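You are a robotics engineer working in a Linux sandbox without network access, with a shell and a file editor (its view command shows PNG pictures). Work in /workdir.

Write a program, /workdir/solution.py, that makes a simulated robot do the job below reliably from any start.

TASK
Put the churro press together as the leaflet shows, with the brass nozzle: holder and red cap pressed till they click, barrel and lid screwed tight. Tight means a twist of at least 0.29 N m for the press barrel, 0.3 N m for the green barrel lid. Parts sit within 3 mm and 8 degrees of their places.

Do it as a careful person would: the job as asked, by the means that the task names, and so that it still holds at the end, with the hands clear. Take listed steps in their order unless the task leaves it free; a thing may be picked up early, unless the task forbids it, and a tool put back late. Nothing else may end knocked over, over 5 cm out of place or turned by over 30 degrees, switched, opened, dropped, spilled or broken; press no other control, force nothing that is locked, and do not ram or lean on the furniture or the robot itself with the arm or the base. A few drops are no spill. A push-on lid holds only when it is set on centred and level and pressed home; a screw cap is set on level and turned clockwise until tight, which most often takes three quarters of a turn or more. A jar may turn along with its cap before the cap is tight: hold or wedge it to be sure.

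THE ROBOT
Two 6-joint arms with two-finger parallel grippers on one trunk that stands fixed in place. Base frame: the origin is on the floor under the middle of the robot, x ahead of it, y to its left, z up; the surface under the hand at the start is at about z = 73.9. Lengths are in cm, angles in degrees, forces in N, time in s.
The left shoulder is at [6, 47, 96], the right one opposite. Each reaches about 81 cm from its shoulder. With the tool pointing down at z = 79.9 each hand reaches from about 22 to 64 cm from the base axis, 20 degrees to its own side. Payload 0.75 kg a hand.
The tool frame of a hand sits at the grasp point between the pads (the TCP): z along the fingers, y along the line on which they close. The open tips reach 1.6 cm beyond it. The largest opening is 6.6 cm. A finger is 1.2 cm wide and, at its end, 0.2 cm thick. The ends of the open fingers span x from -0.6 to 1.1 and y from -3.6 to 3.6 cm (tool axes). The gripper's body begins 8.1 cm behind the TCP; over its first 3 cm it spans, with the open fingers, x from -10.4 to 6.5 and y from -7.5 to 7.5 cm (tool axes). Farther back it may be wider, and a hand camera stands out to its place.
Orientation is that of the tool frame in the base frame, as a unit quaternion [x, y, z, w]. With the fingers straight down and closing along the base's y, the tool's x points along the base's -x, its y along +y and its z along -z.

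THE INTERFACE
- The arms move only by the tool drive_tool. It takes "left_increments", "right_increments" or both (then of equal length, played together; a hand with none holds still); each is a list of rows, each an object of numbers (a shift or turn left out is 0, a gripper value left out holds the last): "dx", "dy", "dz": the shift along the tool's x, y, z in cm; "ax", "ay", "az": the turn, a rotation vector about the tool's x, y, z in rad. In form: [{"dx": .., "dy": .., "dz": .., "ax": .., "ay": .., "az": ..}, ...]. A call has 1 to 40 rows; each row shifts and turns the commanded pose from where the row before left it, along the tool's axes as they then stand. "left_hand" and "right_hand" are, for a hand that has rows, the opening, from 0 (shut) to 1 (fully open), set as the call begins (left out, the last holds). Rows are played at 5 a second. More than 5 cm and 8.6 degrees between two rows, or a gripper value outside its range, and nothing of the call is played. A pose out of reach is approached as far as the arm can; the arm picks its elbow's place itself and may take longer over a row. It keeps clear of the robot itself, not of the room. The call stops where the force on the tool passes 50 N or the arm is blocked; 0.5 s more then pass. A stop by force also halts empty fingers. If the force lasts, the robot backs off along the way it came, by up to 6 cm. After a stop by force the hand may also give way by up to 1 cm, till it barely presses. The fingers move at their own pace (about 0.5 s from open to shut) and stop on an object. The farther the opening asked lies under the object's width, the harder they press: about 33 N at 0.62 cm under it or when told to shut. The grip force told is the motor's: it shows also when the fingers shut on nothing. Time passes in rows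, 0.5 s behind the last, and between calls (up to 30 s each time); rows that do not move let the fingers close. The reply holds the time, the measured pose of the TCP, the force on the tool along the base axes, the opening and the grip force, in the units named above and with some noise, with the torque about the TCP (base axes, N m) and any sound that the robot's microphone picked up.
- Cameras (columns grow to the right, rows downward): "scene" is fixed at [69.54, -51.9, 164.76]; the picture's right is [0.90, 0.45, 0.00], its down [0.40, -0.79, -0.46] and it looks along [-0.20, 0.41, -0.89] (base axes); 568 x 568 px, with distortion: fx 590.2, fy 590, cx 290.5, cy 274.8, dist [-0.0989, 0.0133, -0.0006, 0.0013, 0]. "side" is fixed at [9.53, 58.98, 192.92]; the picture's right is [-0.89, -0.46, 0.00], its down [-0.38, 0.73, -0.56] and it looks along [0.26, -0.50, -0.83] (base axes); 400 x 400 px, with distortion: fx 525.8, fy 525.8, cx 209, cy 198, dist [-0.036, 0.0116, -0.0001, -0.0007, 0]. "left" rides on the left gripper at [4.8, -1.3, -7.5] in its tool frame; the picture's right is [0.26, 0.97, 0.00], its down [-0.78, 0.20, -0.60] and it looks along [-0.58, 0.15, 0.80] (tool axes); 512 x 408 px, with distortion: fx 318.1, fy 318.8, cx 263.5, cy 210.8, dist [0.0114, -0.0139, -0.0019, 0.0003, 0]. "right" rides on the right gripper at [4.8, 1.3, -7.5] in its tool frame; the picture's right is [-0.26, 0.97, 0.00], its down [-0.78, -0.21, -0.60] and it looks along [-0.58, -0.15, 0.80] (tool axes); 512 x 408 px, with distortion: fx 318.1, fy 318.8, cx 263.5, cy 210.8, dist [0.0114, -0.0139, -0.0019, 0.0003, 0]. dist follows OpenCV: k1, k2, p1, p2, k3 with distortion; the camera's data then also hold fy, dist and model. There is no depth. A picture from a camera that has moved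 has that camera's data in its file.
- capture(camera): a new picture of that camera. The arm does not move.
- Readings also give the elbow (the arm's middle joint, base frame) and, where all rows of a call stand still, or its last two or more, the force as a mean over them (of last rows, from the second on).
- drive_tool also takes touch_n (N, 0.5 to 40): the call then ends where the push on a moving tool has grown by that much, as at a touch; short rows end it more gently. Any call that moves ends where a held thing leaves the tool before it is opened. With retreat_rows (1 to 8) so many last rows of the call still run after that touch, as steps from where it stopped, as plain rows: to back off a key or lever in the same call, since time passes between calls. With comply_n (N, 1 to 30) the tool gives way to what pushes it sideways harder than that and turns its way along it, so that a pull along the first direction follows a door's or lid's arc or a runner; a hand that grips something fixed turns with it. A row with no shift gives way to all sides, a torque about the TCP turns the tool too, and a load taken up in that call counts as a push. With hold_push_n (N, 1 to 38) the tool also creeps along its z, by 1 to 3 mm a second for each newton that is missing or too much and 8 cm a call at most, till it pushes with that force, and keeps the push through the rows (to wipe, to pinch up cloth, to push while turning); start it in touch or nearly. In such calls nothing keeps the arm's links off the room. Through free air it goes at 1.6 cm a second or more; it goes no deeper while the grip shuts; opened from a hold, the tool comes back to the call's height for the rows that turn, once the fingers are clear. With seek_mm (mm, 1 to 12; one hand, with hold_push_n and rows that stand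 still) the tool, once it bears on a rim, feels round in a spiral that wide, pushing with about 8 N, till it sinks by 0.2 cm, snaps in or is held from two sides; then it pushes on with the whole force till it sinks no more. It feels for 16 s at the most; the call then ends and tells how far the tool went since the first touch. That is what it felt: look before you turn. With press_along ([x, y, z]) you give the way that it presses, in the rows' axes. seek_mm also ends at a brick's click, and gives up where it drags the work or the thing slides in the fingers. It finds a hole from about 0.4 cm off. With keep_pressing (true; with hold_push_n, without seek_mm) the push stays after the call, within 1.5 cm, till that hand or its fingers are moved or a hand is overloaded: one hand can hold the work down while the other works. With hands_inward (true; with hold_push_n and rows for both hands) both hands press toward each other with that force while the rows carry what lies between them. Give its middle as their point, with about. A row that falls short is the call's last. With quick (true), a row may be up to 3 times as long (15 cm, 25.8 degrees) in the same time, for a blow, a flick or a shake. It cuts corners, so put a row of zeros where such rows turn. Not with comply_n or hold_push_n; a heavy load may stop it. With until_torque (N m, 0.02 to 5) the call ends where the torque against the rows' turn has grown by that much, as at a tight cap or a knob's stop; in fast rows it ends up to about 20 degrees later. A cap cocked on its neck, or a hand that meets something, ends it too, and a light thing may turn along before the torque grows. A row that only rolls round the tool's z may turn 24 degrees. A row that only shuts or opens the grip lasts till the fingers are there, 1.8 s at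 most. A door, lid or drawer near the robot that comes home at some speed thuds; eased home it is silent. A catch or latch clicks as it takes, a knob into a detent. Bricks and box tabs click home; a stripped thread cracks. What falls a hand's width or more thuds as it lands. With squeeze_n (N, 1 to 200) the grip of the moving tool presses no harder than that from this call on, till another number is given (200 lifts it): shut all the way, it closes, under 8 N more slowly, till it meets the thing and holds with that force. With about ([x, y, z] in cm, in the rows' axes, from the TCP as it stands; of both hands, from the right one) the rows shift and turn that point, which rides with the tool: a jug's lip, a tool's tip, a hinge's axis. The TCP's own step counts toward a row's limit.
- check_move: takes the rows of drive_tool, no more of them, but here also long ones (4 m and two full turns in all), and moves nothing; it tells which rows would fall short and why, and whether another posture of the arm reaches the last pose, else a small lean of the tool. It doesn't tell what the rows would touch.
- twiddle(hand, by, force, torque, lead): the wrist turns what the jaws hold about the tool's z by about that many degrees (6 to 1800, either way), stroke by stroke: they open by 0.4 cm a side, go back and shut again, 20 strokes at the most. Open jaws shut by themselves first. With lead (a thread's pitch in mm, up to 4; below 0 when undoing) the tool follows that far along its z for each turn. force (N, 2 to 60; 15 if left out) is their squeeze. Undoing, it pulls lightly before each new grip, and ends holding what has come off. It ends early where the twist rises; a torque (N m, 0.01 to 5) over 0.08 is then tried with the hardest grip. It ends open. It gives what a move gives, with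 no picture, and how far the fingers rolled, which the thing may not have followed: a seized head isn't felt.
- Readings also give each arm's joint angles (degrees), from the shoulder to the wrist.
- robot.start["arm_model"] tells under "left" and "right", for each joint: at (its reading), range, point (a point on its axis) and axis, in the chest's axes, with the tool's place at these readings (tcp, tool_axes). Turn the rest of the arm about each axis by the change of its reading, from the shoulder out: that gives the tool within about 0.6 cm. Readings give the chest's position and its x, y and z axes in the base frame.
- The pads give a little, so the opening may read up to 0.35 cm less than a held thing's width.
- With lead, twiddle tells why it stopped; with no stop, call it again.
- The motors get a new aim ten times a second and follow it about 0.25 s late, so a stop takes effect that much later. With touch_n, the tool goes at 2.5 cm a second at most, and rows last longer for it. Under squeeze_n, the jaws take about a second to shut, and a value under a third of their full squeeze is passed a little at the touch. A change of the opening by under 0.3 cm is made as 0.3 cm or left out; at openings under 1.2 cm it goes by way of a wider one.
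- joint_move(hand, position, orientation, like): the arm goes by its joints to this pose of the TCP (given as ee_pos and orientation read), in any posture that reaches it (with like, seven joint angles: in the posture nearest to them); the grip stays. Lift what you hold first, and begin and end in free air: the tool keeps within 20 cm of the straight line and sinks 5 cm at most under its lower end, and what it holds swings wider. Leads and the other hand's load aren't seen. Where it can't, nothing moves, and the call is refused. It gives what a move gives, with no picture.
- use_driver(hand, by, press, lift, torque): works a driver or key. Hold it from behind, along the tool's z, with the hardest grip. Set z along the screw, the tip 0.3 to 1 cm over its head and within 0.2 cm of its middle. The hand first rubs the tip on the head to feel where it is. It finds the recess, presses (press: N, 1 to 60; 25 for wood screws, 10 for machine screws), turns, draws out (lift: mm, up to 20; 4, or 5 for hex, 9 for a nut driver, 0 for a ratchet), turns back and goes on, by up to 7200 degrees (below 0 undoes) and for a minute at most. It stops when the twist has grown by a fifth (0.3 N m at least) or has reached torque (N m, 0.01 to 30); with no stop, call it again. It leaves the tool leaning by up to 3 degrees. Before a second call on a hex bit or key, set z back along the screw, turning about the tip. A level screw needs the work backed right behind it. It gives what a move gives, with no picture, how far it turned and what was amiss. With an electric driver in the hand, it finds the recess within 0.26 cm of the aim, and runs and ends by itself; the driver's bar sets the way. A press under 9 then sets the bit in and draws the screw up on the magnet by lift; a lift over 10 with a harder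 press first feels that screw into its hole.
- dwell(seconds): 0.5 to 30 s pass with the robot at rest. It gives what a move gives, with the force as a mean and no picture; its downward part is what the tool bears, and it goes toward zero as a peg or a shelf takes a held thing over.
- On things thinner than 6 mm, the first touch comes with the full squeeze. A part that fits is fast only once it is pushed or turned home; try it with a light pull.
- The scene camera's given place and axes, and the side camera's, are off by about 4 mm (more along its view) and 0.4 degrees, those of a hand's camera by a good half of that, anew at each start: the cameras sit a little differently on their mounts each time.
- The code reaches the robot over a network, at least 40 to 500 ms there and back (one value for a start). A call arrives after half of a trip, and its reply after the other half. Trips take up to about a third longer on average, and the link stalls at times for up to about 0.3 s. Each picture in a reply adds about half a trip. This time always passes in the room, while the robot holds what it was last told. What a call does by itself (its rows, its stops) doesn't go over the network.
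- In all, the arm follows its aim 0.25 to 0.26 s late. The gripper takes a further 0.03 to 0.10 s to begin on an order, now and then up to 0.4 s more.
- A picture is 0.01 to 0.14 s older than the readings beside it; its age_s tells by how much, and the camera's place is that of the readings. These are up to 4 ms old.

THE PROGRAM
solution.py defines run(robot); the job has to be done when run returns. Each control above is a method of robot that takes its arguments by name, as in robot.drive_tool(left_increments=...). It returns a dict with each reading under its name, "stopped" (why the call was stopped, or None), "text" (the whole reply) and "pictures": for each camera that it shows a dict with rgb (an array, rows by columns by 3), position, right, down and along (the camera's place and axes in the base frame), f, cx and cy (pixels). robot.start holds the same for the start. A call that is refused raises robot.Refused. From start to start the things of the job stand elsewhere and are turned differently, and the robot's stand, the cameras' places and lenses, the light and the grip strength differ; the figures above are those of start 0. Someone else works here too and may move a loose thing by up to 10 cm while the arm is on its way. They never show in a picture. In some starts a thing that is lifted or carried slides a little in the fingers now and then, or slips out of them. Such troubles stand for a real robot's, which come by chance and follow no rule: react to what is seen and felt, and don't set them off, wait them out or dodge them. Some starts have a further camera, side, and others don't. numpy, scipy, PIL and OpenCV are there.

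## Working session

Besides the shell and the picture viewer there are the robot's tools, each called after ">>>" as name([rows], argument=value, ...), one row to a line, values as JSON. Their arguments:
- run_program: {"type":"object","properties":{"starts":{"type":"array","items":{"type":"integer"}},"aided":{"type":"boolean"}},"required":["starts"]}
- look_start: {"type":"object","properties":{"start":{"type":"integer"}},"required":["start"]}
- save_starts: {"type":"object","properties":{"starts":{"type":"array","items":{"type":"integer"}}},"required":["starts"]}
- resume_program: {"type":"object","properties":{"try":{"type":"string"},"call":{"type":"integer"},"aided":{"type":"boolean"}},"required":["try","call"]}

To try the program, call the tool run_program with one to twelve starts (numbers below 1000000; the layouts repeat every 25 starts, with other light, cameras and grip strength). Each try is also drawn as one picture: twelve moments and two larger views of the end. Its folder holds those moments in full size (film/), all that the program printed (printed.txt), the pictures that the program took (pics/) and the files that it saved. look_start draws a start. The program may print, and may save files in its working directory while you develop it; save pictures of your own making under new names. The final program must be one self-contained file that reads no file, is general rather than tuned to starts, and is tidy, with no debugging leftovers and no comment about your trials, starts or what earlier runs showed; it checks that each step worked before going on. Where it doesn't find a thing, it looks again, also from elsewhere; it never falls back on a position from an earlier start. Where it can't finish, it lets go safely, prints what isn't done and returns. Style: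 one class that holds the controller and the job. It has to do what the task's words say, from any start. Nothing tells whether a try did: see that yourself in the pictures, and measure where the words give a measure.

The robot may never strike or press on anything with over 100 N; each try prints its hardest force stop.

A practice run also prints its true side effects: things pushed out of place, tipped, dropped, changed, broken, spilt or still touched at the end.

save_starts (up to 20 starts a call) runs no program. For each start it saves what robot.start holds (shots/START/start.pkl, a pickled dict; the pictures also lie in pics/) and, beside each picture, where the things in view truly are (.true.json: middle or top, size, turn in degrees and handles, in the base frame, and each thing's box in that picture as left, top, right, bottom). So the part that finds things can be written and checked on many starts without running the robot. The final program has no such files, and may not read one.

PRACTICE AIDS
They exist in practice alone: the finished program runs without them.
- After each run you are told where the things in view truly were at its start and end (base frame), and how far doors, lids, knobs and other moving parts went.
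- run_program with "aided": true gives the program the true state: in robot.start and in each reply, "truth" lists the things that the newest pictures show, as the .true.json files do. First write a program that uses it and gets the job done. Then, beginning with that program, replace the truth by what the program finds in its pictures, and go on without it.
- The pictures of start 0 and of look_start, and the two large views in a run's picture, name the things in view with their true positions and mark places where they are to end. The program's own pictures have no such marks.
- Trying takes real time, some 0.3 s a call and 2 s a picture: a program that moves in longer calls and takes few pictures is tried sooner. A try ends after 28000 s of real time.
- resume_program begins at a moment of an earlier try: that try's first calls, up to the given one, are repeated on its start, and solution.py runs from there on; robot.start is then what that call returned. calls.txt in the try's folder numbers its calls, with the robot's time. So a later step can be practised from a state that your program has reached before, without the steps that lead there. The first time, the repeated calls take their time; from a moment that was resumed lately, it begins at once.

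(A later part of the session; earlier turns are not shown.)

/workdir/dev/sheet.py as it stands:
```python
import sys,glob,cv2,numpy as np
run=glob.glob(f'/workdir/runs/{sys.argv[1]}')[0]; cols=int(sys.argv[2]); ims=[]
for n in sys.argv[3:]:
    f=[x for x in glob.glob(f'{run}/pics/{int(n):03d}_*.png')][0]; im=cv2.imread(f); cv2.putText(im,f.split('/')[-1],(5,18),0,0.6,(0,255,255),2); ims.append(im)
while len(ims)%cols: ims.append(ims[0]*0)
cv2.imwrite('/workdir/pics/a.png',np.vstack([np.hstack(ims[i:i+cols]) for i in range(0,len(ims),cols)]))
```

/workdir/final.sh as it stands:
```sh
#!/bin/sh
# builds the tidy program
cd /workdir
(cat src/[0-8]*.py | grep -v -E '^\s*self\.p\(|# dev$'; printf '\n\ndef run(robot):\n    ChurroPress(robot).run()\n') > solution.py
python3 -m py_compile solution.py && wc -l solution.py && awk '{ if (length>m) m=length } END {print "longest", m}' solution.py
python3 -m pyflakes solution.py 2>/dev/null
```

```bash
cd /workdir && grep -H "left the tool" runs/*/printed.txt | cut -c1-140; for r in runs/0[3-6]*; do [ -f $r/dev.txt ] && grep -B3 -m2 "left the tool" $r/dev.txt | cut -c1-150 | sed "s|^|${r#runs/} |"; done | head -70
```

```text
runs/023_start22/printed.txt:<run_path>.Setback: the right arm stopped in row 2 (right hand): the held thing left the tool; the commanded po
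runs/024_start22/printed.txt:<run_path>.Setback: the right arm stopped in row 1 (right hand): the held thing left the tool; the commanded po
runs/033_start2/printed.txt:Trying again, since the right arm stopped in row 1 (right hand): the held thing left the tool; the commanded pos
runs/033_start4/printed.txt:Trying again, since the right arm stopped in row 1 (right hand): the held thing left the tool; the commanded pos
runs/035_start16/printed.txt:Setback with the pan: the left arm stopped in row 7 (left hand): the held thing left the tool; the commanded po
runs/040_start72/printed.txt:Setback with the lid: the right arm stopped in row 10 (right hand): the held thing left the tool; the commanded
runs/046_start81/printed.txt:Setback with the nozzle: the left arm stopped in row 7 (left hand): the held thing left the tool; the commanded
runs/049_start81/printed.txt:Setback with the nozzle: the left arm stopped in row 8 (left hand): the held thing left the tool; the commanded
runs/054_start117/printed.txt:Setback with the plunger: the right arm stopped in row 6 (right hand): the held thing left the tool; the comma
runs/054_start121/printed.txt:Setback with the barrel: the right arm stopped in row 6 (right hand): the held thing left the tool; the comman
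runs/055_start117/printed.txt:Setback with the plunger: the right arm stopped in row 6 (right hand): the held thing left the tool; the comma
runs/057_start111/printed.txt:Setback with the pan: the left arm stopped in row 6 (left hand): the held thing left the tool; the commanded p
runs/057_start111/printed.txt:Setback with the nozzle: the left arm stopped in row 8 (left hand): the held thing left the tool; the commande
runs/057_start123/printed.txt:Setback with the holder: the right arm stopped in row 6 (right hand): the held thing left the tool; the comman
runs/057_start123/printed.txt:Setback with the barrel: the right arm stopped in row 7 (right hand): the held thing left the tool; the comman
runs/060_start210/printed.txt:Setback with the seal: the left arm stopped in row 7 (left hand): the held thing left the tool; the commanded 
runs/060_start219/printed.txt:Setback with the seal: the left arm stopped in row 3 (left hand): the held thing left the tool; the commanded 
runs/069_start222/printed.txt:Setback with the holder: the right arm stopped in row 1 (right hand): the held thing left the tool; the comman
033_start2 [516 853s] width 5.7 32.8 [ 0.06 -0.05 -0.03]
033_start2 [518 854s] load lid 0.13 [ 0.11 -0.05  0.  ] [-0.01 -1.15  0.  ] ('off', array([0.26, 0.82, 2.33]), 'tilt', 2, 1)
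033_start2 [518 854s] load lid 0.4 [0.55 0.08 1.48] [-0.42  0.82 -0.02] ('off', array([-0.14,  0.73,  0.86]), 'tilt', 1, 1)
033_start2 [519 856s]    >> drive_tool {} ['stopped in row 1 (right hand): the held thing left the tool; the commanded pose is now the measured one']
033_start2 [519 856s] SETBACK the right arm stopped in row 1 (right hand): the held thing left the tool; the commanded pose is now the measured one
033_start4 [721 1123s] width 5.3 32.9 [-0.11 -0.03  0.01]
033_start4 [723 1125s] load disc 0.51 [-0.04  0.05 -0.01] [ 0.32 -1.11 -0.  ] ('off', array([-0.3 , -0.09, -0.05]), 'tilt', 1, 0)
033_start4 [723 1125s] load disc 0.51 [-0.05  0.05 -0.01] [ 0.36 -1.42 -0.02] ('off', array([-0.3 , -0.09, -0.06]), 'tilt', 2, 0)
033_start4 [724 1126s]    >> drive_tool {} ['stopped in row 1 (right hand): the held thing left the tool; the commanded pose is now the measured one']
033_start4 [724 1126s] SETBACK the right arm stopped in row 1 (right hand): the held thing left the tool; the commanded pose is now the measured one
035_start16 [458 823s] TAKE pan left 20.0 3.9 2.02
035_start16 [468 838s] width 2.12 33.0 [-0.02  0.07  0.01]
035_start16 [470 840s] load pan 0.66 0.67 [0.15 0.03 0.02] [-0.06  0.26 -0.54] ('off', array([ 0.05,  0.33, -0.15]), 'tilt', 0, 0)
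035_start16 [471 844s]    >> drive_tool {} ['stops so far: 1, the hardest at 50 N', 'stopped in row 7 (left hand): the held thing left the tool; the commanded pos
035_start16 [471 844s] SETBACK the left arm stopped in row 7 (left hand): the held thing left the tool; the commanded pose is now the measured one
038_start16 [248 193s] drag 16 [49.33  2.94 82.68] 3.71 -94.0 0 e 28.2 0.19 lag 4.01 [42.  4.  5.] -15.91 1.8
038_start16 [249 194s] drag 16 [49.21  3.16 82.78] 3.86 -94.0 0 e 29.54 0.24 lag 4.15 [31.  2.  6.] -16.58 1.81
038_start16 [250 195s] drag 17 [48.71  3.85 82.82] 4.08 -94.0 0 e 30.79 0.82 lag 3.94 [18.  2. 13.] -17.21 1.51
038_start16 [251 196s]    >> drive_tool {} ['stopped in row 1 (left hand): the held thing left the tool; the commanded pose is now the measured one']
040_start72 [584 1000s] TAKE lid right 10.0 6.6 1.46
040_start72 [592 1016s] width 5.62 33.2 [-0.09 -0.06  0.05]
040_start72 [594 1018s] load lid 0.4 0.41 [ 0.    0.06 -0.01] [ 0.13 -0.75 -0.  ] ('off', array([-0.  ,  0.31, -0.16]), 'tilt', 1, 0)
040_start72 [595 1022s]    >> drive_tool {} ['heard: thud', 'stopped in row 10 (right hand): the held thing left the tool; the commanded pose is now the measured 
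040_start72 [595 1022s] SETBACK the right arm stopped in row 10 (right hand): the held thing left the tool; the commanded pose is now the measured one
044_start68 [70 122s] drag 20 [32.41 -4.48 79.98] -2.38 98.0 0 e 23.19 0.95 lag 5.17 [ 29. -13.  -2.] -3.16 4.13
044_start68 [71 123s] drag 22 [31.55 -4.76 80.03] -2.65 99.0 0 e 23.04 0.9 lag 5.16 [ 28. -13.  -1.] -2.96 4.13
044_start68 [72 124s] drag 25 [30.77 -5.02 80.03] -2.89 100.0 0 e 23.05 0.81 lag 5.2 [ 29. -13.  -2.] -2.98 4.06
044_start68 [73 125s]    >> drive_tool {} ['stopped in row 1 (right hand): the held thing left the tool; the commanded pose is now the measured one']
046_start81 [249 445s] TAKE nozzle left 10.0 5.4 1.56
046_start81 [256 458s] width 3.51 33.5 [-0.09  0.06  0.03]
046_start81 [258 460s] load nozzle 0.46 0.5 [-0.01  0.06 -0.  ] [ 0.22  0.35 -0.  ] ('off', array([ 1.23, -1.04,  0.18]), 'tilt', 2, 2)
046_start81 [259 463s]    >> drive_tool {} ['heard: thud', 'stopped in row 7 (left hand): the held thing left the tool; the commanded pose is now the measured one
046_start81 [260 464s] SETBACK the left arm stopped in row 7 (left hand): the held thing left the tool; the commanded pose is now the measured one
049_start81 [325 668s] sight left_tray 0.8 0.33 0.41 [-0.3   0.1  -0.02] ('off', array([ 0.81, -0.96,  0.1 ]), 'tilt', 1, 0)
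049_start81 [325 668s] TAKE nozzle left 90.0 5.9 8.49
049_start81 [331 680s] width 4.62 33.6 [0.02 0.08 0.06]
049_start81 [332 683s]    >> drive_tool {} ['stopped in row 8 (left hand): the held thing left the tool; the commanded pose is now the measured one']
049_start81 [333 684s] SETBACK the left arm stopped in row 8 (left hand): the held thing left the tool; the commanded pose is now the measured one
054_start117 [571 1008s] TAKE plunger right 20.0 3.0 1.22
054_start117 [581 1024s] width 1.07 32.9 [0.04 0.07 0.04]
054_start117 [583 1026s] load plunger 0.65 0.67 [ 0.03  0.07 -0.02] [-0.49  0.36 -0.  ] ('off', array([ 0.14, -0.54,  0.1 ]), 'tilt', 0, 0)
054_start117 [584 1029s]    >> drive_tool {} ['stopped in row 6 (right hand): the held thing left the tool; the commanded pose is now the measured one']
054_start117 [585 1030s] SETBACK the right arm stopped in row 6 (right hand): the held thing left the tool; the commanded pose is now the measured one
054_start121 [450 932s] sight barrel 0.6 0.43 0.8 [ 0.01 -0.04  0.12] ('off', array([-0.44, -0.13,  0.  ]), 'tilt', 93, 92)
054_start121 [456 943s] width 4.78 30.7 [-0.04  0.06 -0.07]
054_start121 [458 945s] load barrel 0.53 0.59 [-0.01  0.08 -0.1 ] [ 0.27 -0.16 -0.  ] ('off', array([-0.37, -0.19,  0.08]), 'tilt', 93, 92)
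054_start121 [459 948s]    >> drive_tool {} ['stopped in row 6 (right hand): the held thing left the tool; the commanded pose is now the measured one']
054_start121 [460 949s] SETBACK the right arm stopped in row 6 (right hand): the held thing left the tool; the commanded pose is now the measured one
055_start117 [564 1001s] TAKE plunger right 20.0 3.0 1.22
055_start117 [570 1013s] width 1.07 33.3 [-0.04 -0.07 -0.07]
055_start117 [572 1015s] load plunger 0.65 0.67 [ 0.05 -0.08  0.  ] [ 0.38 -0.02  0.  ] ('off', array([ 0.16, -0.57,  0.13]), 'tilt', 1, 1)
055_start117 [573 1018s]    >> drive_tool {} ['stopped in row 6 (right hand): the held thing left the tool; the commanded pose is now the measured one']
055_start117 [574 1019s] SETBACK the right arm stopped in row 6 (right hand): the held thing left the tool; the commanded pose is now the measured one
057_start111 [179 377s] TAKE pan left 0.0 3.9 0.7
057_start111 [185 386s] width 2.1 33.3 [-0.03  0.05  0.05]
057_start111 [187 388s] load pan 0.58 0.59 [ 0.   -0.01  0.02] [-0.14  0.02 -0.02] ('off', array([-0.26,  0.37,  0.07]), 'tilt', 0, 0)
057_start111 [188 390s]    >> drive_tool {} ['stopped in row 6 (left hand): the held thing left the tool; the commanded pose is now the measured one']
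057_start111 [189 391s] SETBACK the left arm stopped in row 6 (left hand): the held thing left the tool; the commanded pose is now the measured one
057_start123 [292 590s] TAKE holder right 10.0 6.6 1.06
057_start123 [298 601s] width 4.76 33.5 [-0.04 -0.05 -0.12]
057_start123 [300 602s] load holder 0.47 0.67 [0.04 0.05 0.25] [0.11 1.03 2.66] ('off', array([ 0.25,  0.74, -0.1 ]), 'tilt', 2, 1)
057_start123 [301 605s]    >> drive_tool {} ['stopped in row 6 (right hand): the held thing left the tool; the commanded pose is now the measured one']
057_start123 [302 606s] SETBACK the right arm stopped in row 6 (right hand): the held thing left the tool; the commanded pose is now the measured one
```

```bash
cd /workdir && pkill -f dev/dry.py; tail -5 /tmp/d2.txt | cut -c1-300; ./final.sh; cp solution.py final_v3.py
```

```text
141 16 OK 53s seal to [50. 22.] t0 | barrel to [52. -8.] t92
142 17 OK 51s no right_tray | lid to [ 44. -24.] t0 | lid to [ 46. -23.] t0
143 18 OK 38s pan to [34. 33.] t0 | pan to [30. 41.] t0 | pan to [34. 14.] t0
144 19 OK 40s disc to [ 49. -16.] t0 | disc to [ 47. -21.] t0
145 20 FAIL 400s holder to [ 52. -18.] t0 | nozzle to [64. 13.] t76 | ** Setback with the nozzle: no hand can take the nozzle. | ** Setback with the nozzle: no hand can take the nozzle. | ** Setback with the nozzle: no hand can take the nozzle. | ** Setback with the nozzle: no hand can take the nozz
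1680 solution.py
longest 120
```

>>> run_program(starts=[247,214,218,216,201])

```text
start 247: the program ran to its end; ended at 1746 s after 1076 calls; force stops 0; side effects: none; picture: runs/071_start247/film.png
truly, at the start (base frame, cm): green press stand middle [49.3, 13.4, 79.3], turned -81.0 degrees; drip pan middle [48.7, 44.2, 77.0], turned -88.0 degrees; brass star nozzle middle [56.8, 30.6, 78.0], turned 49.0 degrees; red seal ring middle [40.3, 38.8, 76.0], turned -88.0 degrees; plunger middle [54.5, -13.4, 82.4], turned -33.0 degrees; wooden palm disc middle [58.0, -20.4, 76.4], turned -81.0 degrees; nozzle holder middle [41.8, -3.4, 77.3], turned 53.0 degrees; press barrel middle [53.0, -7.5, 78.3], turned -117.0 degrees; green barrel lid middle [46.2, -15.9, 76.6], turned 78.0 degrees; red end cap middle [44.0, -25.8, 76.4], turned 178.0 degrees; plunger tray middle [51.2, -12.5, 75.6], turned -81.0 degrees; plain steel nozzle middle [44.4, 30.8, 78.1], turned -88.0 degrees; nozzle tray middle [47.2, 37.3, 77.3], turned -88.0 degrees; red napkin middle [59.7, -40.9, 77.5], its own corners [[51.1, -34.9, 75.0], [52.2, -45.3, 75.0], [59.9, -50.5, 72.8], [70.3, -32.9, 75.1]], 29% lying open; churro press leaflet middle [76.6, 16.4, 88.2], turned -91.0 degrees
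truly, at the end (base frame, cm): green press stand middle [29.3, -4.6, 79.3], turned -85.0 degrees; drip pan middle [25.4, -4.9, 78.0], turned -86.0 degrees; brass star nozzle middle [28.3, -4.7, 83.7], turned -12.0 degrees; red seal ring middle [28.3, -4.8, 85.6], turned -85.0 degrees; plunger middle [28.3, -4.7, 92.9], turned -5.0 degrees; wooden palm disc middle [28.3, -4.6, 98.0], turned -44.0 degrees; nozzle holder middle [28.3, -4.7, 83.5], turned 94.0 degrees; press barrel middle [28.3, -4.7, 89.7], turned -66.0 degrees; green barrel lid middle [28.3, -4.7, 95.3], turned 91.0 degrees; red end cap middle [28.3, -4.7, 99.7], turned -71.0 degrees; plain steel nozzle middle [44.4, 30.8, 78.1], turned -88.0 degrees; nozzle tray middle [47.2, 37.3, 77.3], turned -88.0 degrees; red napkin middle [59.7, -40.9, 77.5], its own corners [[51.1, -34.9, 75.0], [52.2, -45.3, 75.0], [59.9, -50.5, 72.8], [70.3, -32.9, 75.1]], 29% lying open
truly, parts that move: front door knob turns from 0 (shut) to 55 (open) degrees: -0 at the start, -0 to -0 on the way, -0 at the end; front door latch bolt slides from 0 (shut) to 13 (open) mm: -0 at the start, -0 to -0 on the way, -0 at the end
The barrel is screwed tight with 0.71 N m.
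Setback with the plunger: the right arm stopped in row 7 (right hand): the held thing left the tool; the commanded pose is now the measured one.
The lid is screwed tight with 0.65 N m.

start 214: the program ran to its end; ended at 1673 s after 972 calls; force stops 0; side effects: none; picture: runs/071_start214/film.png
truly, at the start (base frame, cm): green press stand middle [50.3, -7.3, 78.7], turned -89.0 degrees; drip pan middle [50.5, 25.5, 76.3], turned -89.0 degrees; brass star nozzle middle [58.4, 14.1, 77.3], turned 94.0 degrees; red seal ring middle [42.1, 20.3, 75.4], turned -89.0 degrees; plunger middle [52.2, -31.8, 81.8], turned 144.0 degrees; wooden palm disc middle [55.0, -39.6, 75.7], turned -89.0 degrees; nozzle holder middle [41.2, -20.2, 76.6], turned -64.0 degrees; press barrel middle [51.6, -22.0, 77.6], turned -170.0 degrees; green barrel lid middle [41.9, -31.5, 76.0], turned 149.0 degrees; red end cap middle [45.9, -41.8, 75.7], turned 76.0 degrees; plain steel nozzle middle [46.0, 12.1, 77.5], turned -89.0 degrees; nozzle tray middle [48.9, 18.6, 76.6], turned -89.0 degrees; plunger tray middle [49.4, -30.9, 74.9], turned -89.0 degrees; red napkin middle [58.6, -59.2, 76.8], its own corners [[50.2, -53.0, 74.4], [51.0, -63.4, 74.4], [58.5, -68.8, 72.1], [69.4, -51.5, 74.4]], 29% lying open
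truly, at the end (base frame, cm): green press stand middle [31.1, -3.3, 78.7], turned -88.0 degrees; drip pan middle [27.3, -3.5, 77.3], turned -88.0 degrees; brass star nozzle middle [30.0, -3.4, 83.1], turned 42.0 degrees; red seal ring middle [30.0, -3.4, 85.0], turned -60.0 degrees; plunger middle [30.1, -3.4, 92.3], turned -165.0 degrees; wooden palm disc middle [30.1, -3.4, 97.3], turned -27.0 degrees; nozzle holder middle [30.1, -3.3, 82.8], turned -89.0 degrees; press barrel middle [30.1, -3.3, 89.0], turned 178.0 degrees; green barrel lid middle [30.1, -3.3, 94.6], turned 174.0 degrees; red end cap middle [30.1, -3.4, 99.0], turned 137.0 degrees; plunger tray middle [49.4, -30.7, 74.9], turned -89.0 degrees; plain steel nozzle middle [45.8, 12.1, 77.5], turned -89.0 degrees; small teal t-shirt middle [58.3, 44.5, 78.1], its own corners (two of the hem, then the upper outer ends) [[51.7, 44.3, 74.8], [56.3, 44.6, 74.8], [61.7, 35.6, 75.6], [53.4, 49.5, 74.8]], the middle of its top edge [67.4, 42.4, 74.9], 18% lying open; nozzle tray middle [48.8, 18.6, 76.6], turned -89.0 degrees; white washing tub middle [58.1, 43.7, 76.8], turned -89.0 degrees
The barrel is screwed tight with 0.57 N m.
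The lid is screwed tight with 0.56 N m.

start 218: the program ran to its end; ended at 1796 s after 998 calls; force stops 0; side effects: none; picture: runs/071_start218/film.png
truly, at the start (base frame, cm): green press stand middle [45.2, -0.8, 79.0], turned 97.0 degrees; drip pan middle [52.9, 30.1, 76.7], turned -86.0 degrees; brass star nozzle middle [43.8, 14.9, 77.6], turned -170.0 degrees; red seal ring middle [44.8, 24.4, 75.7], turned -86.0 degrees; plunger middle [63.6, -24.4, 82.1], turned 133.0 degrees; wooden palm disc middle [57.5, -37.3, 76.1], turned 119.0 degrees; nozzle holder middle [50.7, -19.0, 77.0], turned 8.0 degrees; press barrel middle [60.4, -16.4, 81.0], turned -85.0 degrees; green barrel lid middle [50.2, -26.2, 76.3], turned -85.0 degrees; red end cap middle [44.2, -36.0, 75.5], turned -111.0 degrees; plunger tray middle [55.7, -26.3, 75.3], turned -85.0 degrees; plain steel nozzle middle [49.2, 16.5, 77.8], turned -86.0 degrees; red napkin middle [66.8, -53.9, 77.2], its own corners [[58.0, -48.3, 74.7], [59.6, -58.6, 74.7], [67.5, -63.5, 72.5], [77.1, -45.5, 74.8]], 29% lying open; nozzle tray middle [51.7, 23.2, 77.0], turned -86.0 degrees
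truly, at the end (base frame, cm): green press stand middle [30.0, -2.4, 79.0], turned 96.0 degrees; drip pan middle [33.8, -2.0, 77.7], turned 96.0 degrees; brass star nozzle middle [31.0, -2.3, 83.4], turned 104.0 degrees; red seal ring middle [31.0, -2.3, 85.3], turned -81.0 degrees; plunger middle [30.9, -2.3, 92.6], turned -176.0 degrees; wooden palm disc middle [30.9, -2.3, 97.7], turned -129.0 degrees; nozzle holder middle [31.0, -2.3, 83.2], turned 95.0 degrees; press barrel middle [31.0, -2.3, 89.4], turned -178.0 degrees; green barrel lid middle [31.0, -2.3, 95.0], turned -71.0 degrees; red end cap middle [30.9, -2.3, 99.4], turned -45.0 degrees; plain steel nozzle middle [49.2, 16.5, 77.8], turned -86.0 degrees; nozzle tray middle [51.7, 23.2, 77.0], turned -86.0 degrees; plunger tray middle [55.7, -26.3, 75.3], turned -85.0 degrees; small teal t-shirt middle [59.2, 49.5, 78.5], its own corners (two of the hem, then the upper outer ends) [[52.6, 48.8, 75.2], [57.2, 49.5, 75.2], [63.2, 40.9, 75.9], [54.0, 54.1, 75.2]], the middle of its top edge [68.4, 48.0, 75.2], 18% lying open
The barrel is screwed tight with 0.71 N m.
The lid is screwed tight with 0.94 N m.

start 216: the program ran to its end; ended at 1633 s after 1007 calls; force stops 0; side effects: none; picture: runs/071_start216/film.png
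truly, at the start (base frame, cm): green press stand middle [56.4, -1.5, 77.5], turned -85.0 degrees; drip pan middle [57.9, 30.3, 75.1], turned -90.0 degrees; brass star nozzle middle [60.0, 22.4, 76.1], turned -89.0 degrees; red seal ring middle [49.4, 25.2, 74.2], turned -90.0 degrees; plunger middle [64.0, -24.5, 80.6], turned -125.0 degrees; wooden palm disc middle [62.5, -32.1, 74.5], turned -104.0 degrees; nozzle holder middle [50.8, -17.1, 75.4], turned -91.0 degrees; press barrel middle [61.8, -17.2, 79.5], turned -91.0 degrees; green barrel lid middle [52.1, -26.7, 74.8], turned -125.0 degrees; red end cap middle [46.7, -33.8, 74.5], turned 109.0 degrees; plunger tray middle [56.2, -26.7, 73.7], turned -91.0 degrees; plain steel nozzle middle [53.3, 17.0, 76.3], turned -90.0 degrees; nozzle tray middle [56.3, 23.5, 75.4], turned -90.0 degrees
truly, at the end (base frame, cm): green press stand middle [31.3, -3.1, 77.5], turned -85.0 degrees; drip pan middle [27.5, -3.3, 76.1], turned -85.0 degrees; brass star nozzle middle [30.3, -3.3, 81.9], turned -134.0 degrees; red seal ring middle [30.3, -3.2, 83.8], turned -142.0 degrees; plunger middle [30.3, -3.2, 91.1], turned -91.0 degrees; wooden palm disc middle [30.2, -3.2, 96.1], turned -56.0 degrees; nozzle holder middle [30.3, -3.2, 81.6], turned -87.0 degrees; press barrel middle [30.3, -3.2, 87.8], turned 179.0 degrees; green barrel lid middle [30.3, -3.2, 93.4], turned -97.0 degrees; red end cap middle [30.3, -3.2, 97.8], turned -17.0 degrees; plain steel nozzle middle [53.3, 17.0, 76.3], turned -90.0 degrees; plunger tray middle [56.2, -26.7, 73.7], turned -91.0 degrees; nozzle tray middle [56.3, 23.5, 75.4], turned -90.0 degrees
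truly, parts that move: front door latch bolt slides from 0 (shut) to 13 (open) mm: -0 at the start, -0 to -0 on the way, -0 at the end
Setback with the pan: something is in the fingers' way.
The barrel is screwed tight with 0.76 N m.
The lid is screwed tight with 0.82 N m.

start 201: the program ran to its end; ended at 1875 s after 765 calls; force stops 0; side effects: none; picture: runs/071_start201/film.png
truly, at the start (base frame, cm): green press stand middle [49.7, 19.0, 78.1], turned -78.0 degrees; drip pan middle [49.1, 49.1, 75.8], turned -85.0 degrees; brass star nozzle middle [54.0, 31.9, 76.8], turned 97.0 degrees; red seal ring middle [41.1, 43.3, 74.8], turned -85.0 degrees; plunger middle [59.6, -7.8, 81.2], turned -127.0 degrees; wooden palm disc middle [56.2, -17.0, 75.2], turned -36.0 degrees; nozzle holder middle [43.6, 3.1, 76.1], turned 6.0 degrees; press barrel middle [56.1, 2.7, 80.1], turned -86.0 degrees; green barrel lid middle [48.0, -7.3, 75.4], turned -25.0 degrees; red end cap middle [44.2, -14.5, 75.2], turned -109.0 degrees; plain steel nozzle middle [45.5, 35.4, 76.9], turned -85.0 degrees; nozzle tray middle [48.0, 42.1, 76.1], turned -85.0 degrees; plunger tray middle [51.4, -7.2, 74.4], turned -86.0 degrees; churro press leaflet middle [75.9, 24.7, 87.0], turned -89.0 degrees
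truly, at the end (base frame, cm): green press stand middle [30.2, -2.7, 78.1], turned -87.0 degrees; drip pan middle [26.4, -2.7, 76.8], turned -88.0 degrees; brass star nozzle middle [54.0, 31.9, 76.8], turned 97.0 degrees; red seal ring middle [41.1, 43.3, 74.8], turned -85.0 degrees; plunger middle [59.6, -7.8, 81.2], turned -127.0 degrees; wooden palm disc middle [56.2, -17.0, 75.2], turned -36.0 degrees; nozzle holder middle [29.4, -2.6, 83.3], turned -86.0 degrees; press barrel middle [56.1, 2.7, 80.1], turned -86.0 degrees; green barrel lid middle [48.0, -7.3, 75.4], turned -25.0 degrees; red end cap middle [44.2, -14.5, 75.2], turned -109.0 degrees; plain steel nozzle middle [45.5, 35.4, 76.9], turned -85.0 degrees; nozzle tray middle [48.0, 42.1, 76.1], turned -85.0 degrees
truly, parts that move: front door knob turns from 0 (shut) to 55 (open) degrees: -0 at the start, -0 to -0 on the way, -0 at the end
Setback with the holder: the holder isn't on the press.
Setback with the holder: no hand can take the holder.
Setback with the holder: the holder isn't to be found.
Setback with the holder: the holder isn't to be found.
Setback with the holder: the holder isn't to be found.
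Setback with the holder: the holder isn't to be found.
Not done: holder, nozzle, seal, barrel, plunger, lid, disc, cap; the holder failed 6 times.
```

```bash
cd /workdir; ls runs/071_start201/pics/*.png | sed 's/.*\///' | sort -n | head -120 | tr '\n' ' '
```

```text
000_left.png 000_right.png 000_scene.png 000_side.png 010_left.png 012_left.png 015_left.png 017_left.png 020_left.png 022_left.png 025_left.png 027_left.png 030_left.png 034_right.png 036_right.png 039_right.png 041_right.png 044_right.png 046_right.png 049_right.png 051_right.png 054_right.png 058_left.png 096_left.png 100_right.png 102_right.png 104_right.png 108_left.png 110_left.png 113_left.png 117_left.png 119_right.png 120_left.png 130_left.png 133_right.png 134_left.png 153_left.png 155_left.png 157_left.png 160_left.png 198_left.png 202_right.png 204_right.png 206_right.png 209_left.png 212_left.png 214_left.png 217_right.png 219_right.png 222_right.png 239_right.png 241_right.png 243_right.png 249_left.png 251_right.png 252_left.png 263_left.png 265_right.png 266_left.png 285_left.png 287_left.png 289_left.png 295_left.png 297_left.png 299_left.png 301_left.png 304_left.png 306_left.png 308_left.png 310_left.png 312_left.png 315_right.png 318_right.png 320_right.png 322_right.png 324_right.png 326_right.png 328_right.png 330_right.png 333_right.png 337_right.png 339_right.png 341_right.png 343_right.png 345_right.png 347_right.png 350_right.png 352_right.png 355_left.png 357_left.png 359_left.png 361_left.png 363_left.png 367_right.png 369_right.png 371_right.png 373_right.png 375_right.png 377_right.png 380_left.png 382_left.png 384_left.png 386_left.png 389_left.png 391_left.png 394_left.png 396_left.png 398_left.png 401_right.png 403_right.png 405_right.png 408_left.png 410_left.png 413_left.png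 416_right.png 418_right.png 420_right.png 428_left.png 430_left.png 432_left.png 
```

View /workdir/runs/071_start201/film.png

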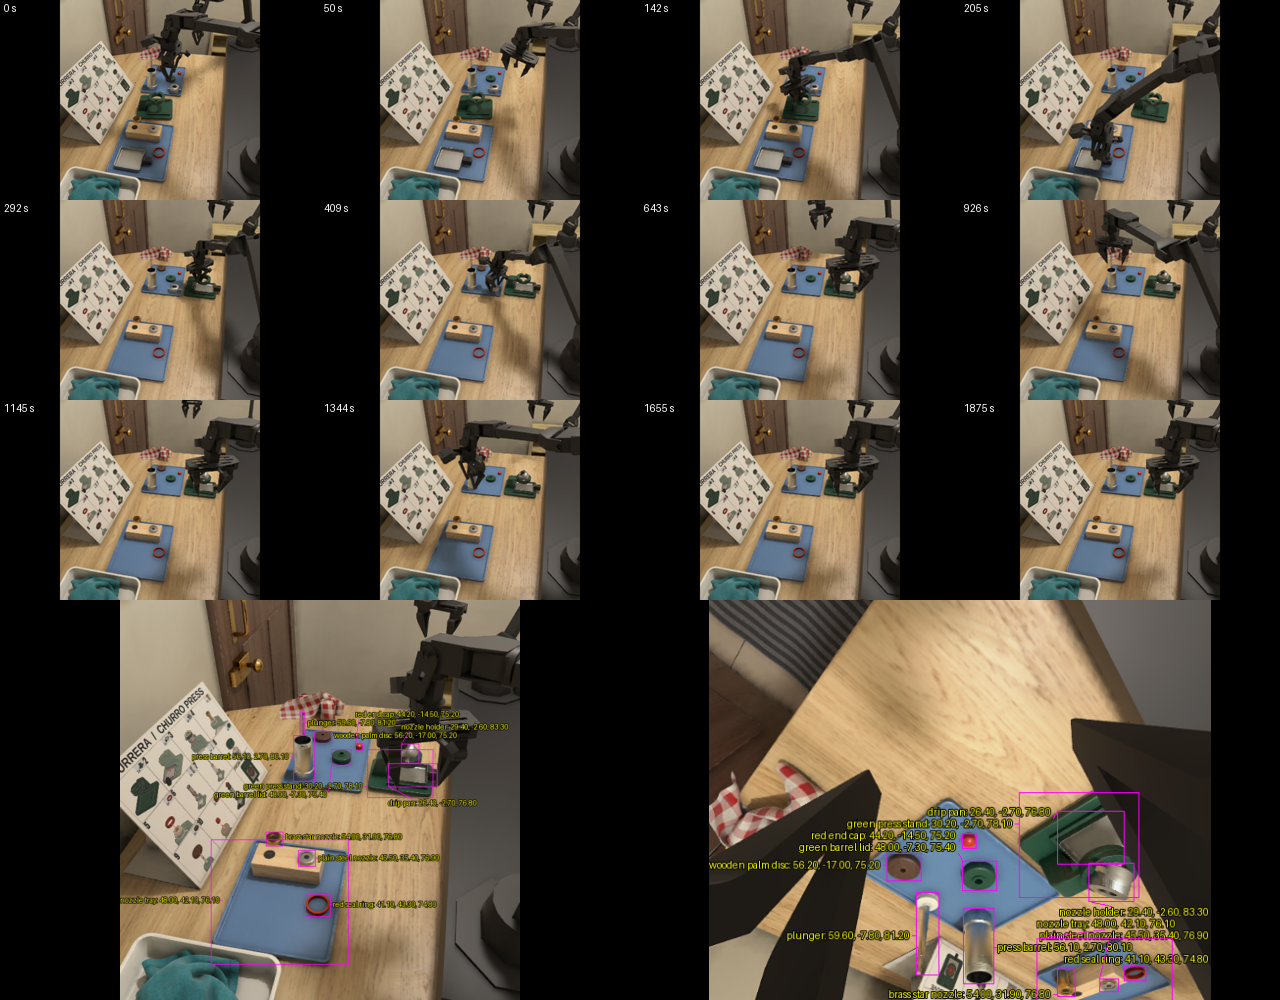

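```bash
cd /workdir && python dev/sheet.py 071_start201 3 252 263 266 285 287 289
```

```text
(no output)
```

View /workdir/pics/a.png

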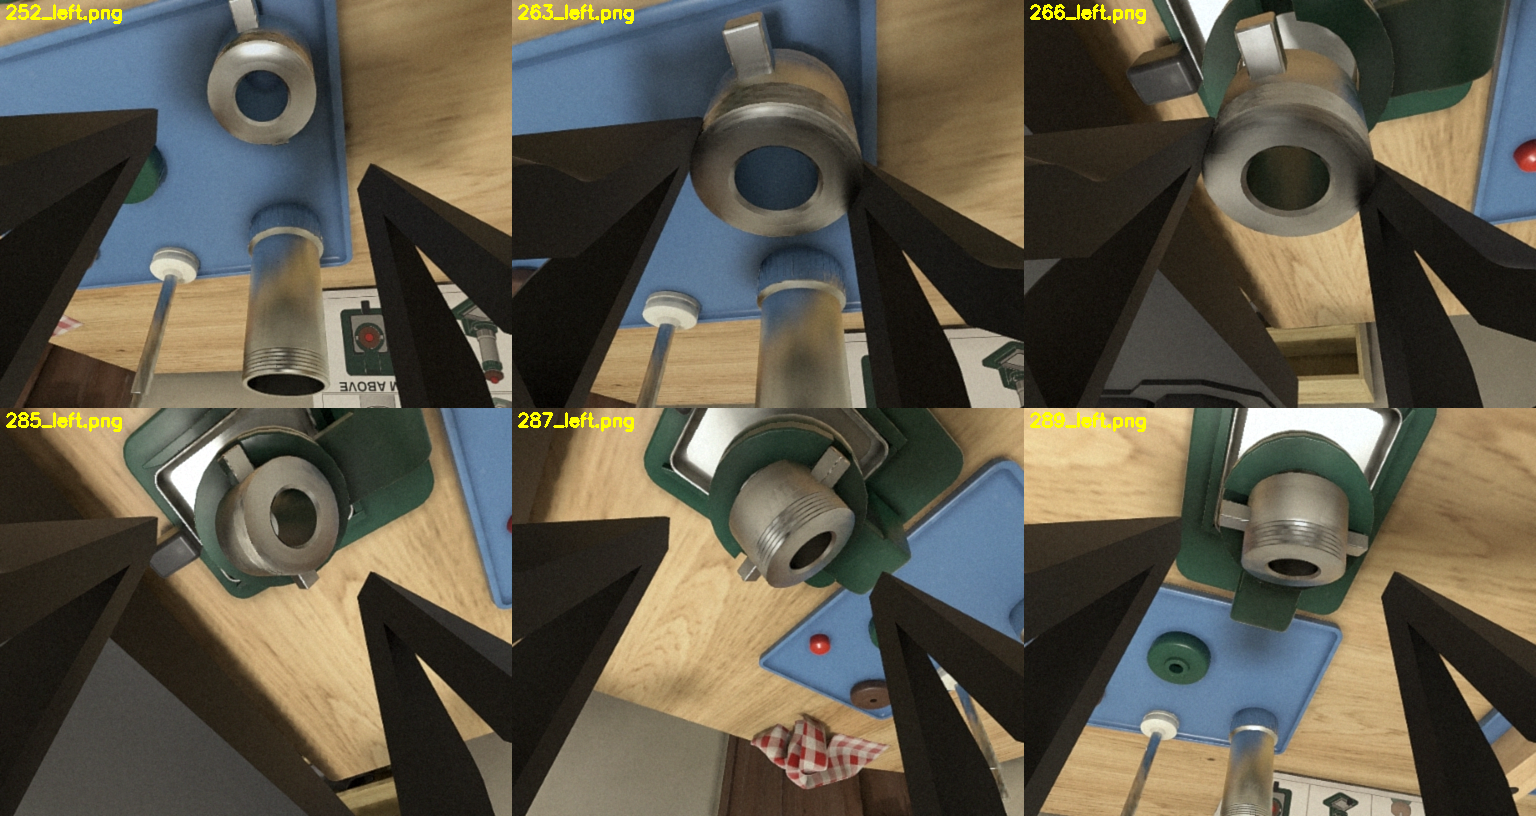

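```bash
cd /workdir && grep capture runs/071_start201/calls.txt | sed -n '54,62p' | tr '\n' ';'; echo; ls runs/071_start201/pics/*.png | sed 's/.*\///' | sort -n | grep -v '^000' | sed -n '54,62p' | tr '\n' ' '; echo; sed -n '236,262p' runs/071_start201/calls.txt | tr '\n' ';'; cat > solution.py <<'EOF'
def run(robot):
    r=robot.capture(camera="left")
    print(r['left_ee_pos'],r['left_orientation'],r['left_force'],r['left_gripper_width'])
    for t in r["truth"]:
        if 'holder' in t['name'] or 'stand' in t['name']: print(t)
EOF
```

```text
233 420.7 s capture;234 420.9 s capture;252 440.6 s capture;254 444.5 s capture;256 448.4 s capture;261 462.4 s capture;263 465.9 s capture;265 472.2 s capture;267 475.6 s capture;
265_right.png 266_left.png 285_left.png 287_left.png 289_left.png 295_left.png 297_left.png 299_left.png 301_left.png 
236 423.7 s drive_tool;237 424.6 s drive_tool;238 425.4 s drive_tool;239 426.2 s drive_tool;240 427.0 s drive_tool;241 427.9 s drive_tool;242 428.7 s drive_tool;243 429.9 s drive_tool;244 430.8 s drive_tool;245 431.6 s drive_tool;246 432.4 s drive_tool;247 434.3 s drive_tool;248 435.9 s drive_tool;249 436.7 s drive_tool;250 438.8 s drive_tool;251 440.5 s drive_tool;252 440.6 s capture;253 444.4 s drive_tool;254 444.5 s capture;255 448.2 s drive_tool;256 448.4 s capture;257 453.0 s drive_tool;258 454.2 s drive_tool;259 458.4 s drive_tool;260 462.3 s drive_tool;261 462.4 s capture;262 465.7 s drive_tool;
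```

>>> resume_program(try="071_start201", call=245, aided=true)

```text
start 201: the program crashed; ended at 432 s after 1 calls; force stops 0; side effects: cp holder is still touched; picture: runs/072_start201/film.png
truly, at the start (base frame, cm): green press stand middle [49.7, 19.0, 78.1], turned -78.0 degrees; drip pan middle [49.1, 49.1, 75.8], turned -85.0 degrees; brass star nozzle middle [54.0, 31.9, 76.8], turned 97.0 degrees; red seal ring middle [41.1, 43.3, 74.8], turned -85.0 degrees; plunger middle [59.6, -7.8, 81.2], turned -127.0 degrees; wooden palm disc middle [56.2, -17.0, 75.2], turned -36.0 degrees; nozzle holder middle [43.6, 3.1, 76.1], turned 6.0 degrees; press barrel middle [56.1, 2.7, 80.1], turned -86.0 degrees; green barrel lid middle [48.0, -7.3, 75.4], turned -25.0 degrees; red end cap middle [44.2, -14.5, 75.2], turned -109.0 degrees; plain steel nozzle middle [45.5, 35.4, 76.9], turned -85.0 degrees; nozzle tray middle [48.0, 42.1, 76.1], turned -85.0 degrees; plunger tray middle [51.4, -7.2, 74.4], turned -86.0 degrees; churro press leaflet middle [75.9, 24.7, 87.0], turned -89.0 degrees
truly, at the end (base frame, cm): green press stand middle [30.2, -2.7, 78.1], turned -87.0 degrees; drip pan middle [26.4, -2.7, 76.8], turned -88.0 degrees; brass star nozzle middle [54.0, 31.9, 76.8], turned 97.0 degrees; red seal ring middle [41.1, 43.3, 74.8], turned -85.0 degrees; plunger middle [59.6, -7.8, 81.2], turned -127.0 degrees; wooden palm disc middle [56.2, -17.0, 75.2], turned -36.0 degrees; nozzle holder middle [29.3, -2.7, 83.3], turned -88.0 degrees; press barrel middle [56.1, 2.7, 80.1], turned -86.0 degrees; green barrel lid middle [48.0, -7.3, 75.4], turned -25.0 degrees; red end cap middle [44.2, -14.5, 75.2],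 turned -109.0 degrees; plunger tray middle [51.4, -7.2, 74.4], turned -86.0 degrees; plain steel nozzle middle [45.5, 35.4, 76.9], turned -85.0 degrees
truly, parts that move: front door knob turns from 0 (shut) to 55 (open) degrees: -0 at the start, -0 to -0 on the way, -0 at the end
Traceback (most recent call last):
  File "solution.py", line 3, in run
    print(r['left_ee_pos'],r['left_orientation'],r['left_force'],r['left_gripper_width'])
          ~^^^^^^^^^^^^^^^
KeyError: 'left_ee_pos'
```

>>> resume_program(try="071_start201", call=247, aided=true)

```text
start 201: the program crashed; ended at 435 s after 1 calls; force stops 0; side effects: none; picture: runs/073_start201/film.png
truly, at the start (base frame, cm): green press stand middle [49.7, 19.0, 78.1], turned -78.0 degrees; drip pan middle [49.1, 49.1, 75.8], turned -85.0 degrees; brass star nozzle middle [54.0, 31.9, 76.8], turned 97.0 degrees; red seal ring middle [41.1, 43.3, 74.8], turned -85.0 degrees; plunger middle [59.6, -7.8, 81.2], turned -127.0 degrees; wooden palm disc middle [56.2, -17.0, 75.2], turned -36.0 degrees; nozzle holder middle [43.6, 3.1, 76.1], turned 6.0 degrees; press barrel middle [56.1, 2.7, 80.1], turned -86.0 degrees; green barrel lid middle [48.0, -7.3, 75.4], turned -25.0 degrees; red end cap middle [44.2, -14.5, 75.2], turned -109.0 degrees; plain steel nozzle middle [45.5, 35.4, 76.9], turned -85.0 degrees; nozzle tray middle [48.0, 42.1, 76.1], turned -85.0 degrees; plunger tray middle [51.4, -7.2, 74.4], turned -86.0 degrees; churro press leaflet middle [75.9, 24.7, 87.0], turned -89.0 degrees
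truly, at the end (base frame, cm): green press stand middle [30.2, -2.7, 78.1], turned -87.0 degrees; drip pan middle [26.4, -2.7, 76.8], turned -88.0 degrees; brass star nozzle middle [54.0, 31.9, 76.8], turned 97.0 degrees; red seal ring middle [41.1, 43.3, 74.8], turned -85.0 degrees; plunger middle [59.6, -7.8, 81.2], turned -127.0 degrees; wooden palm disc middle [56.2, -17.0, 75.2], turned -36.0 degrees; nozzle holder middle [29.4, -2.6, 83.3], turned -86.0 degrees; press barrel middle [56.1, 2.7, 80.1], turned -86.0 degrees; green barrel lid middle [48.0, -7.3, 75.4], turned -25.0 degrees; red end cap middle [44.2, -14.5, 75.2], turned -109.0 degrees; plunger tray middle [51.4, -7.2, 74.4], turned -86.0 degrees; plain steel nozzle middle [45.5, 35.4, 76.9], turned -85.0 degrees
Traceback (most recent call last):
  File "solution.py", line 3, in run
    print(r['left_ee_pos'],r['left_orientation'],r['left_force'],r['left_gripper_width'])
          ~^^^^^^^^^^^^^^^
KeyError: 'left_ee_pos'
```

```bash
cd /workdir && cp solution.py /tmp/probe.py; ./final.sh; ls runs | tail -3
```

```text
1680 solution.py
longest 120
071_start247
072_start201
073_start201
```

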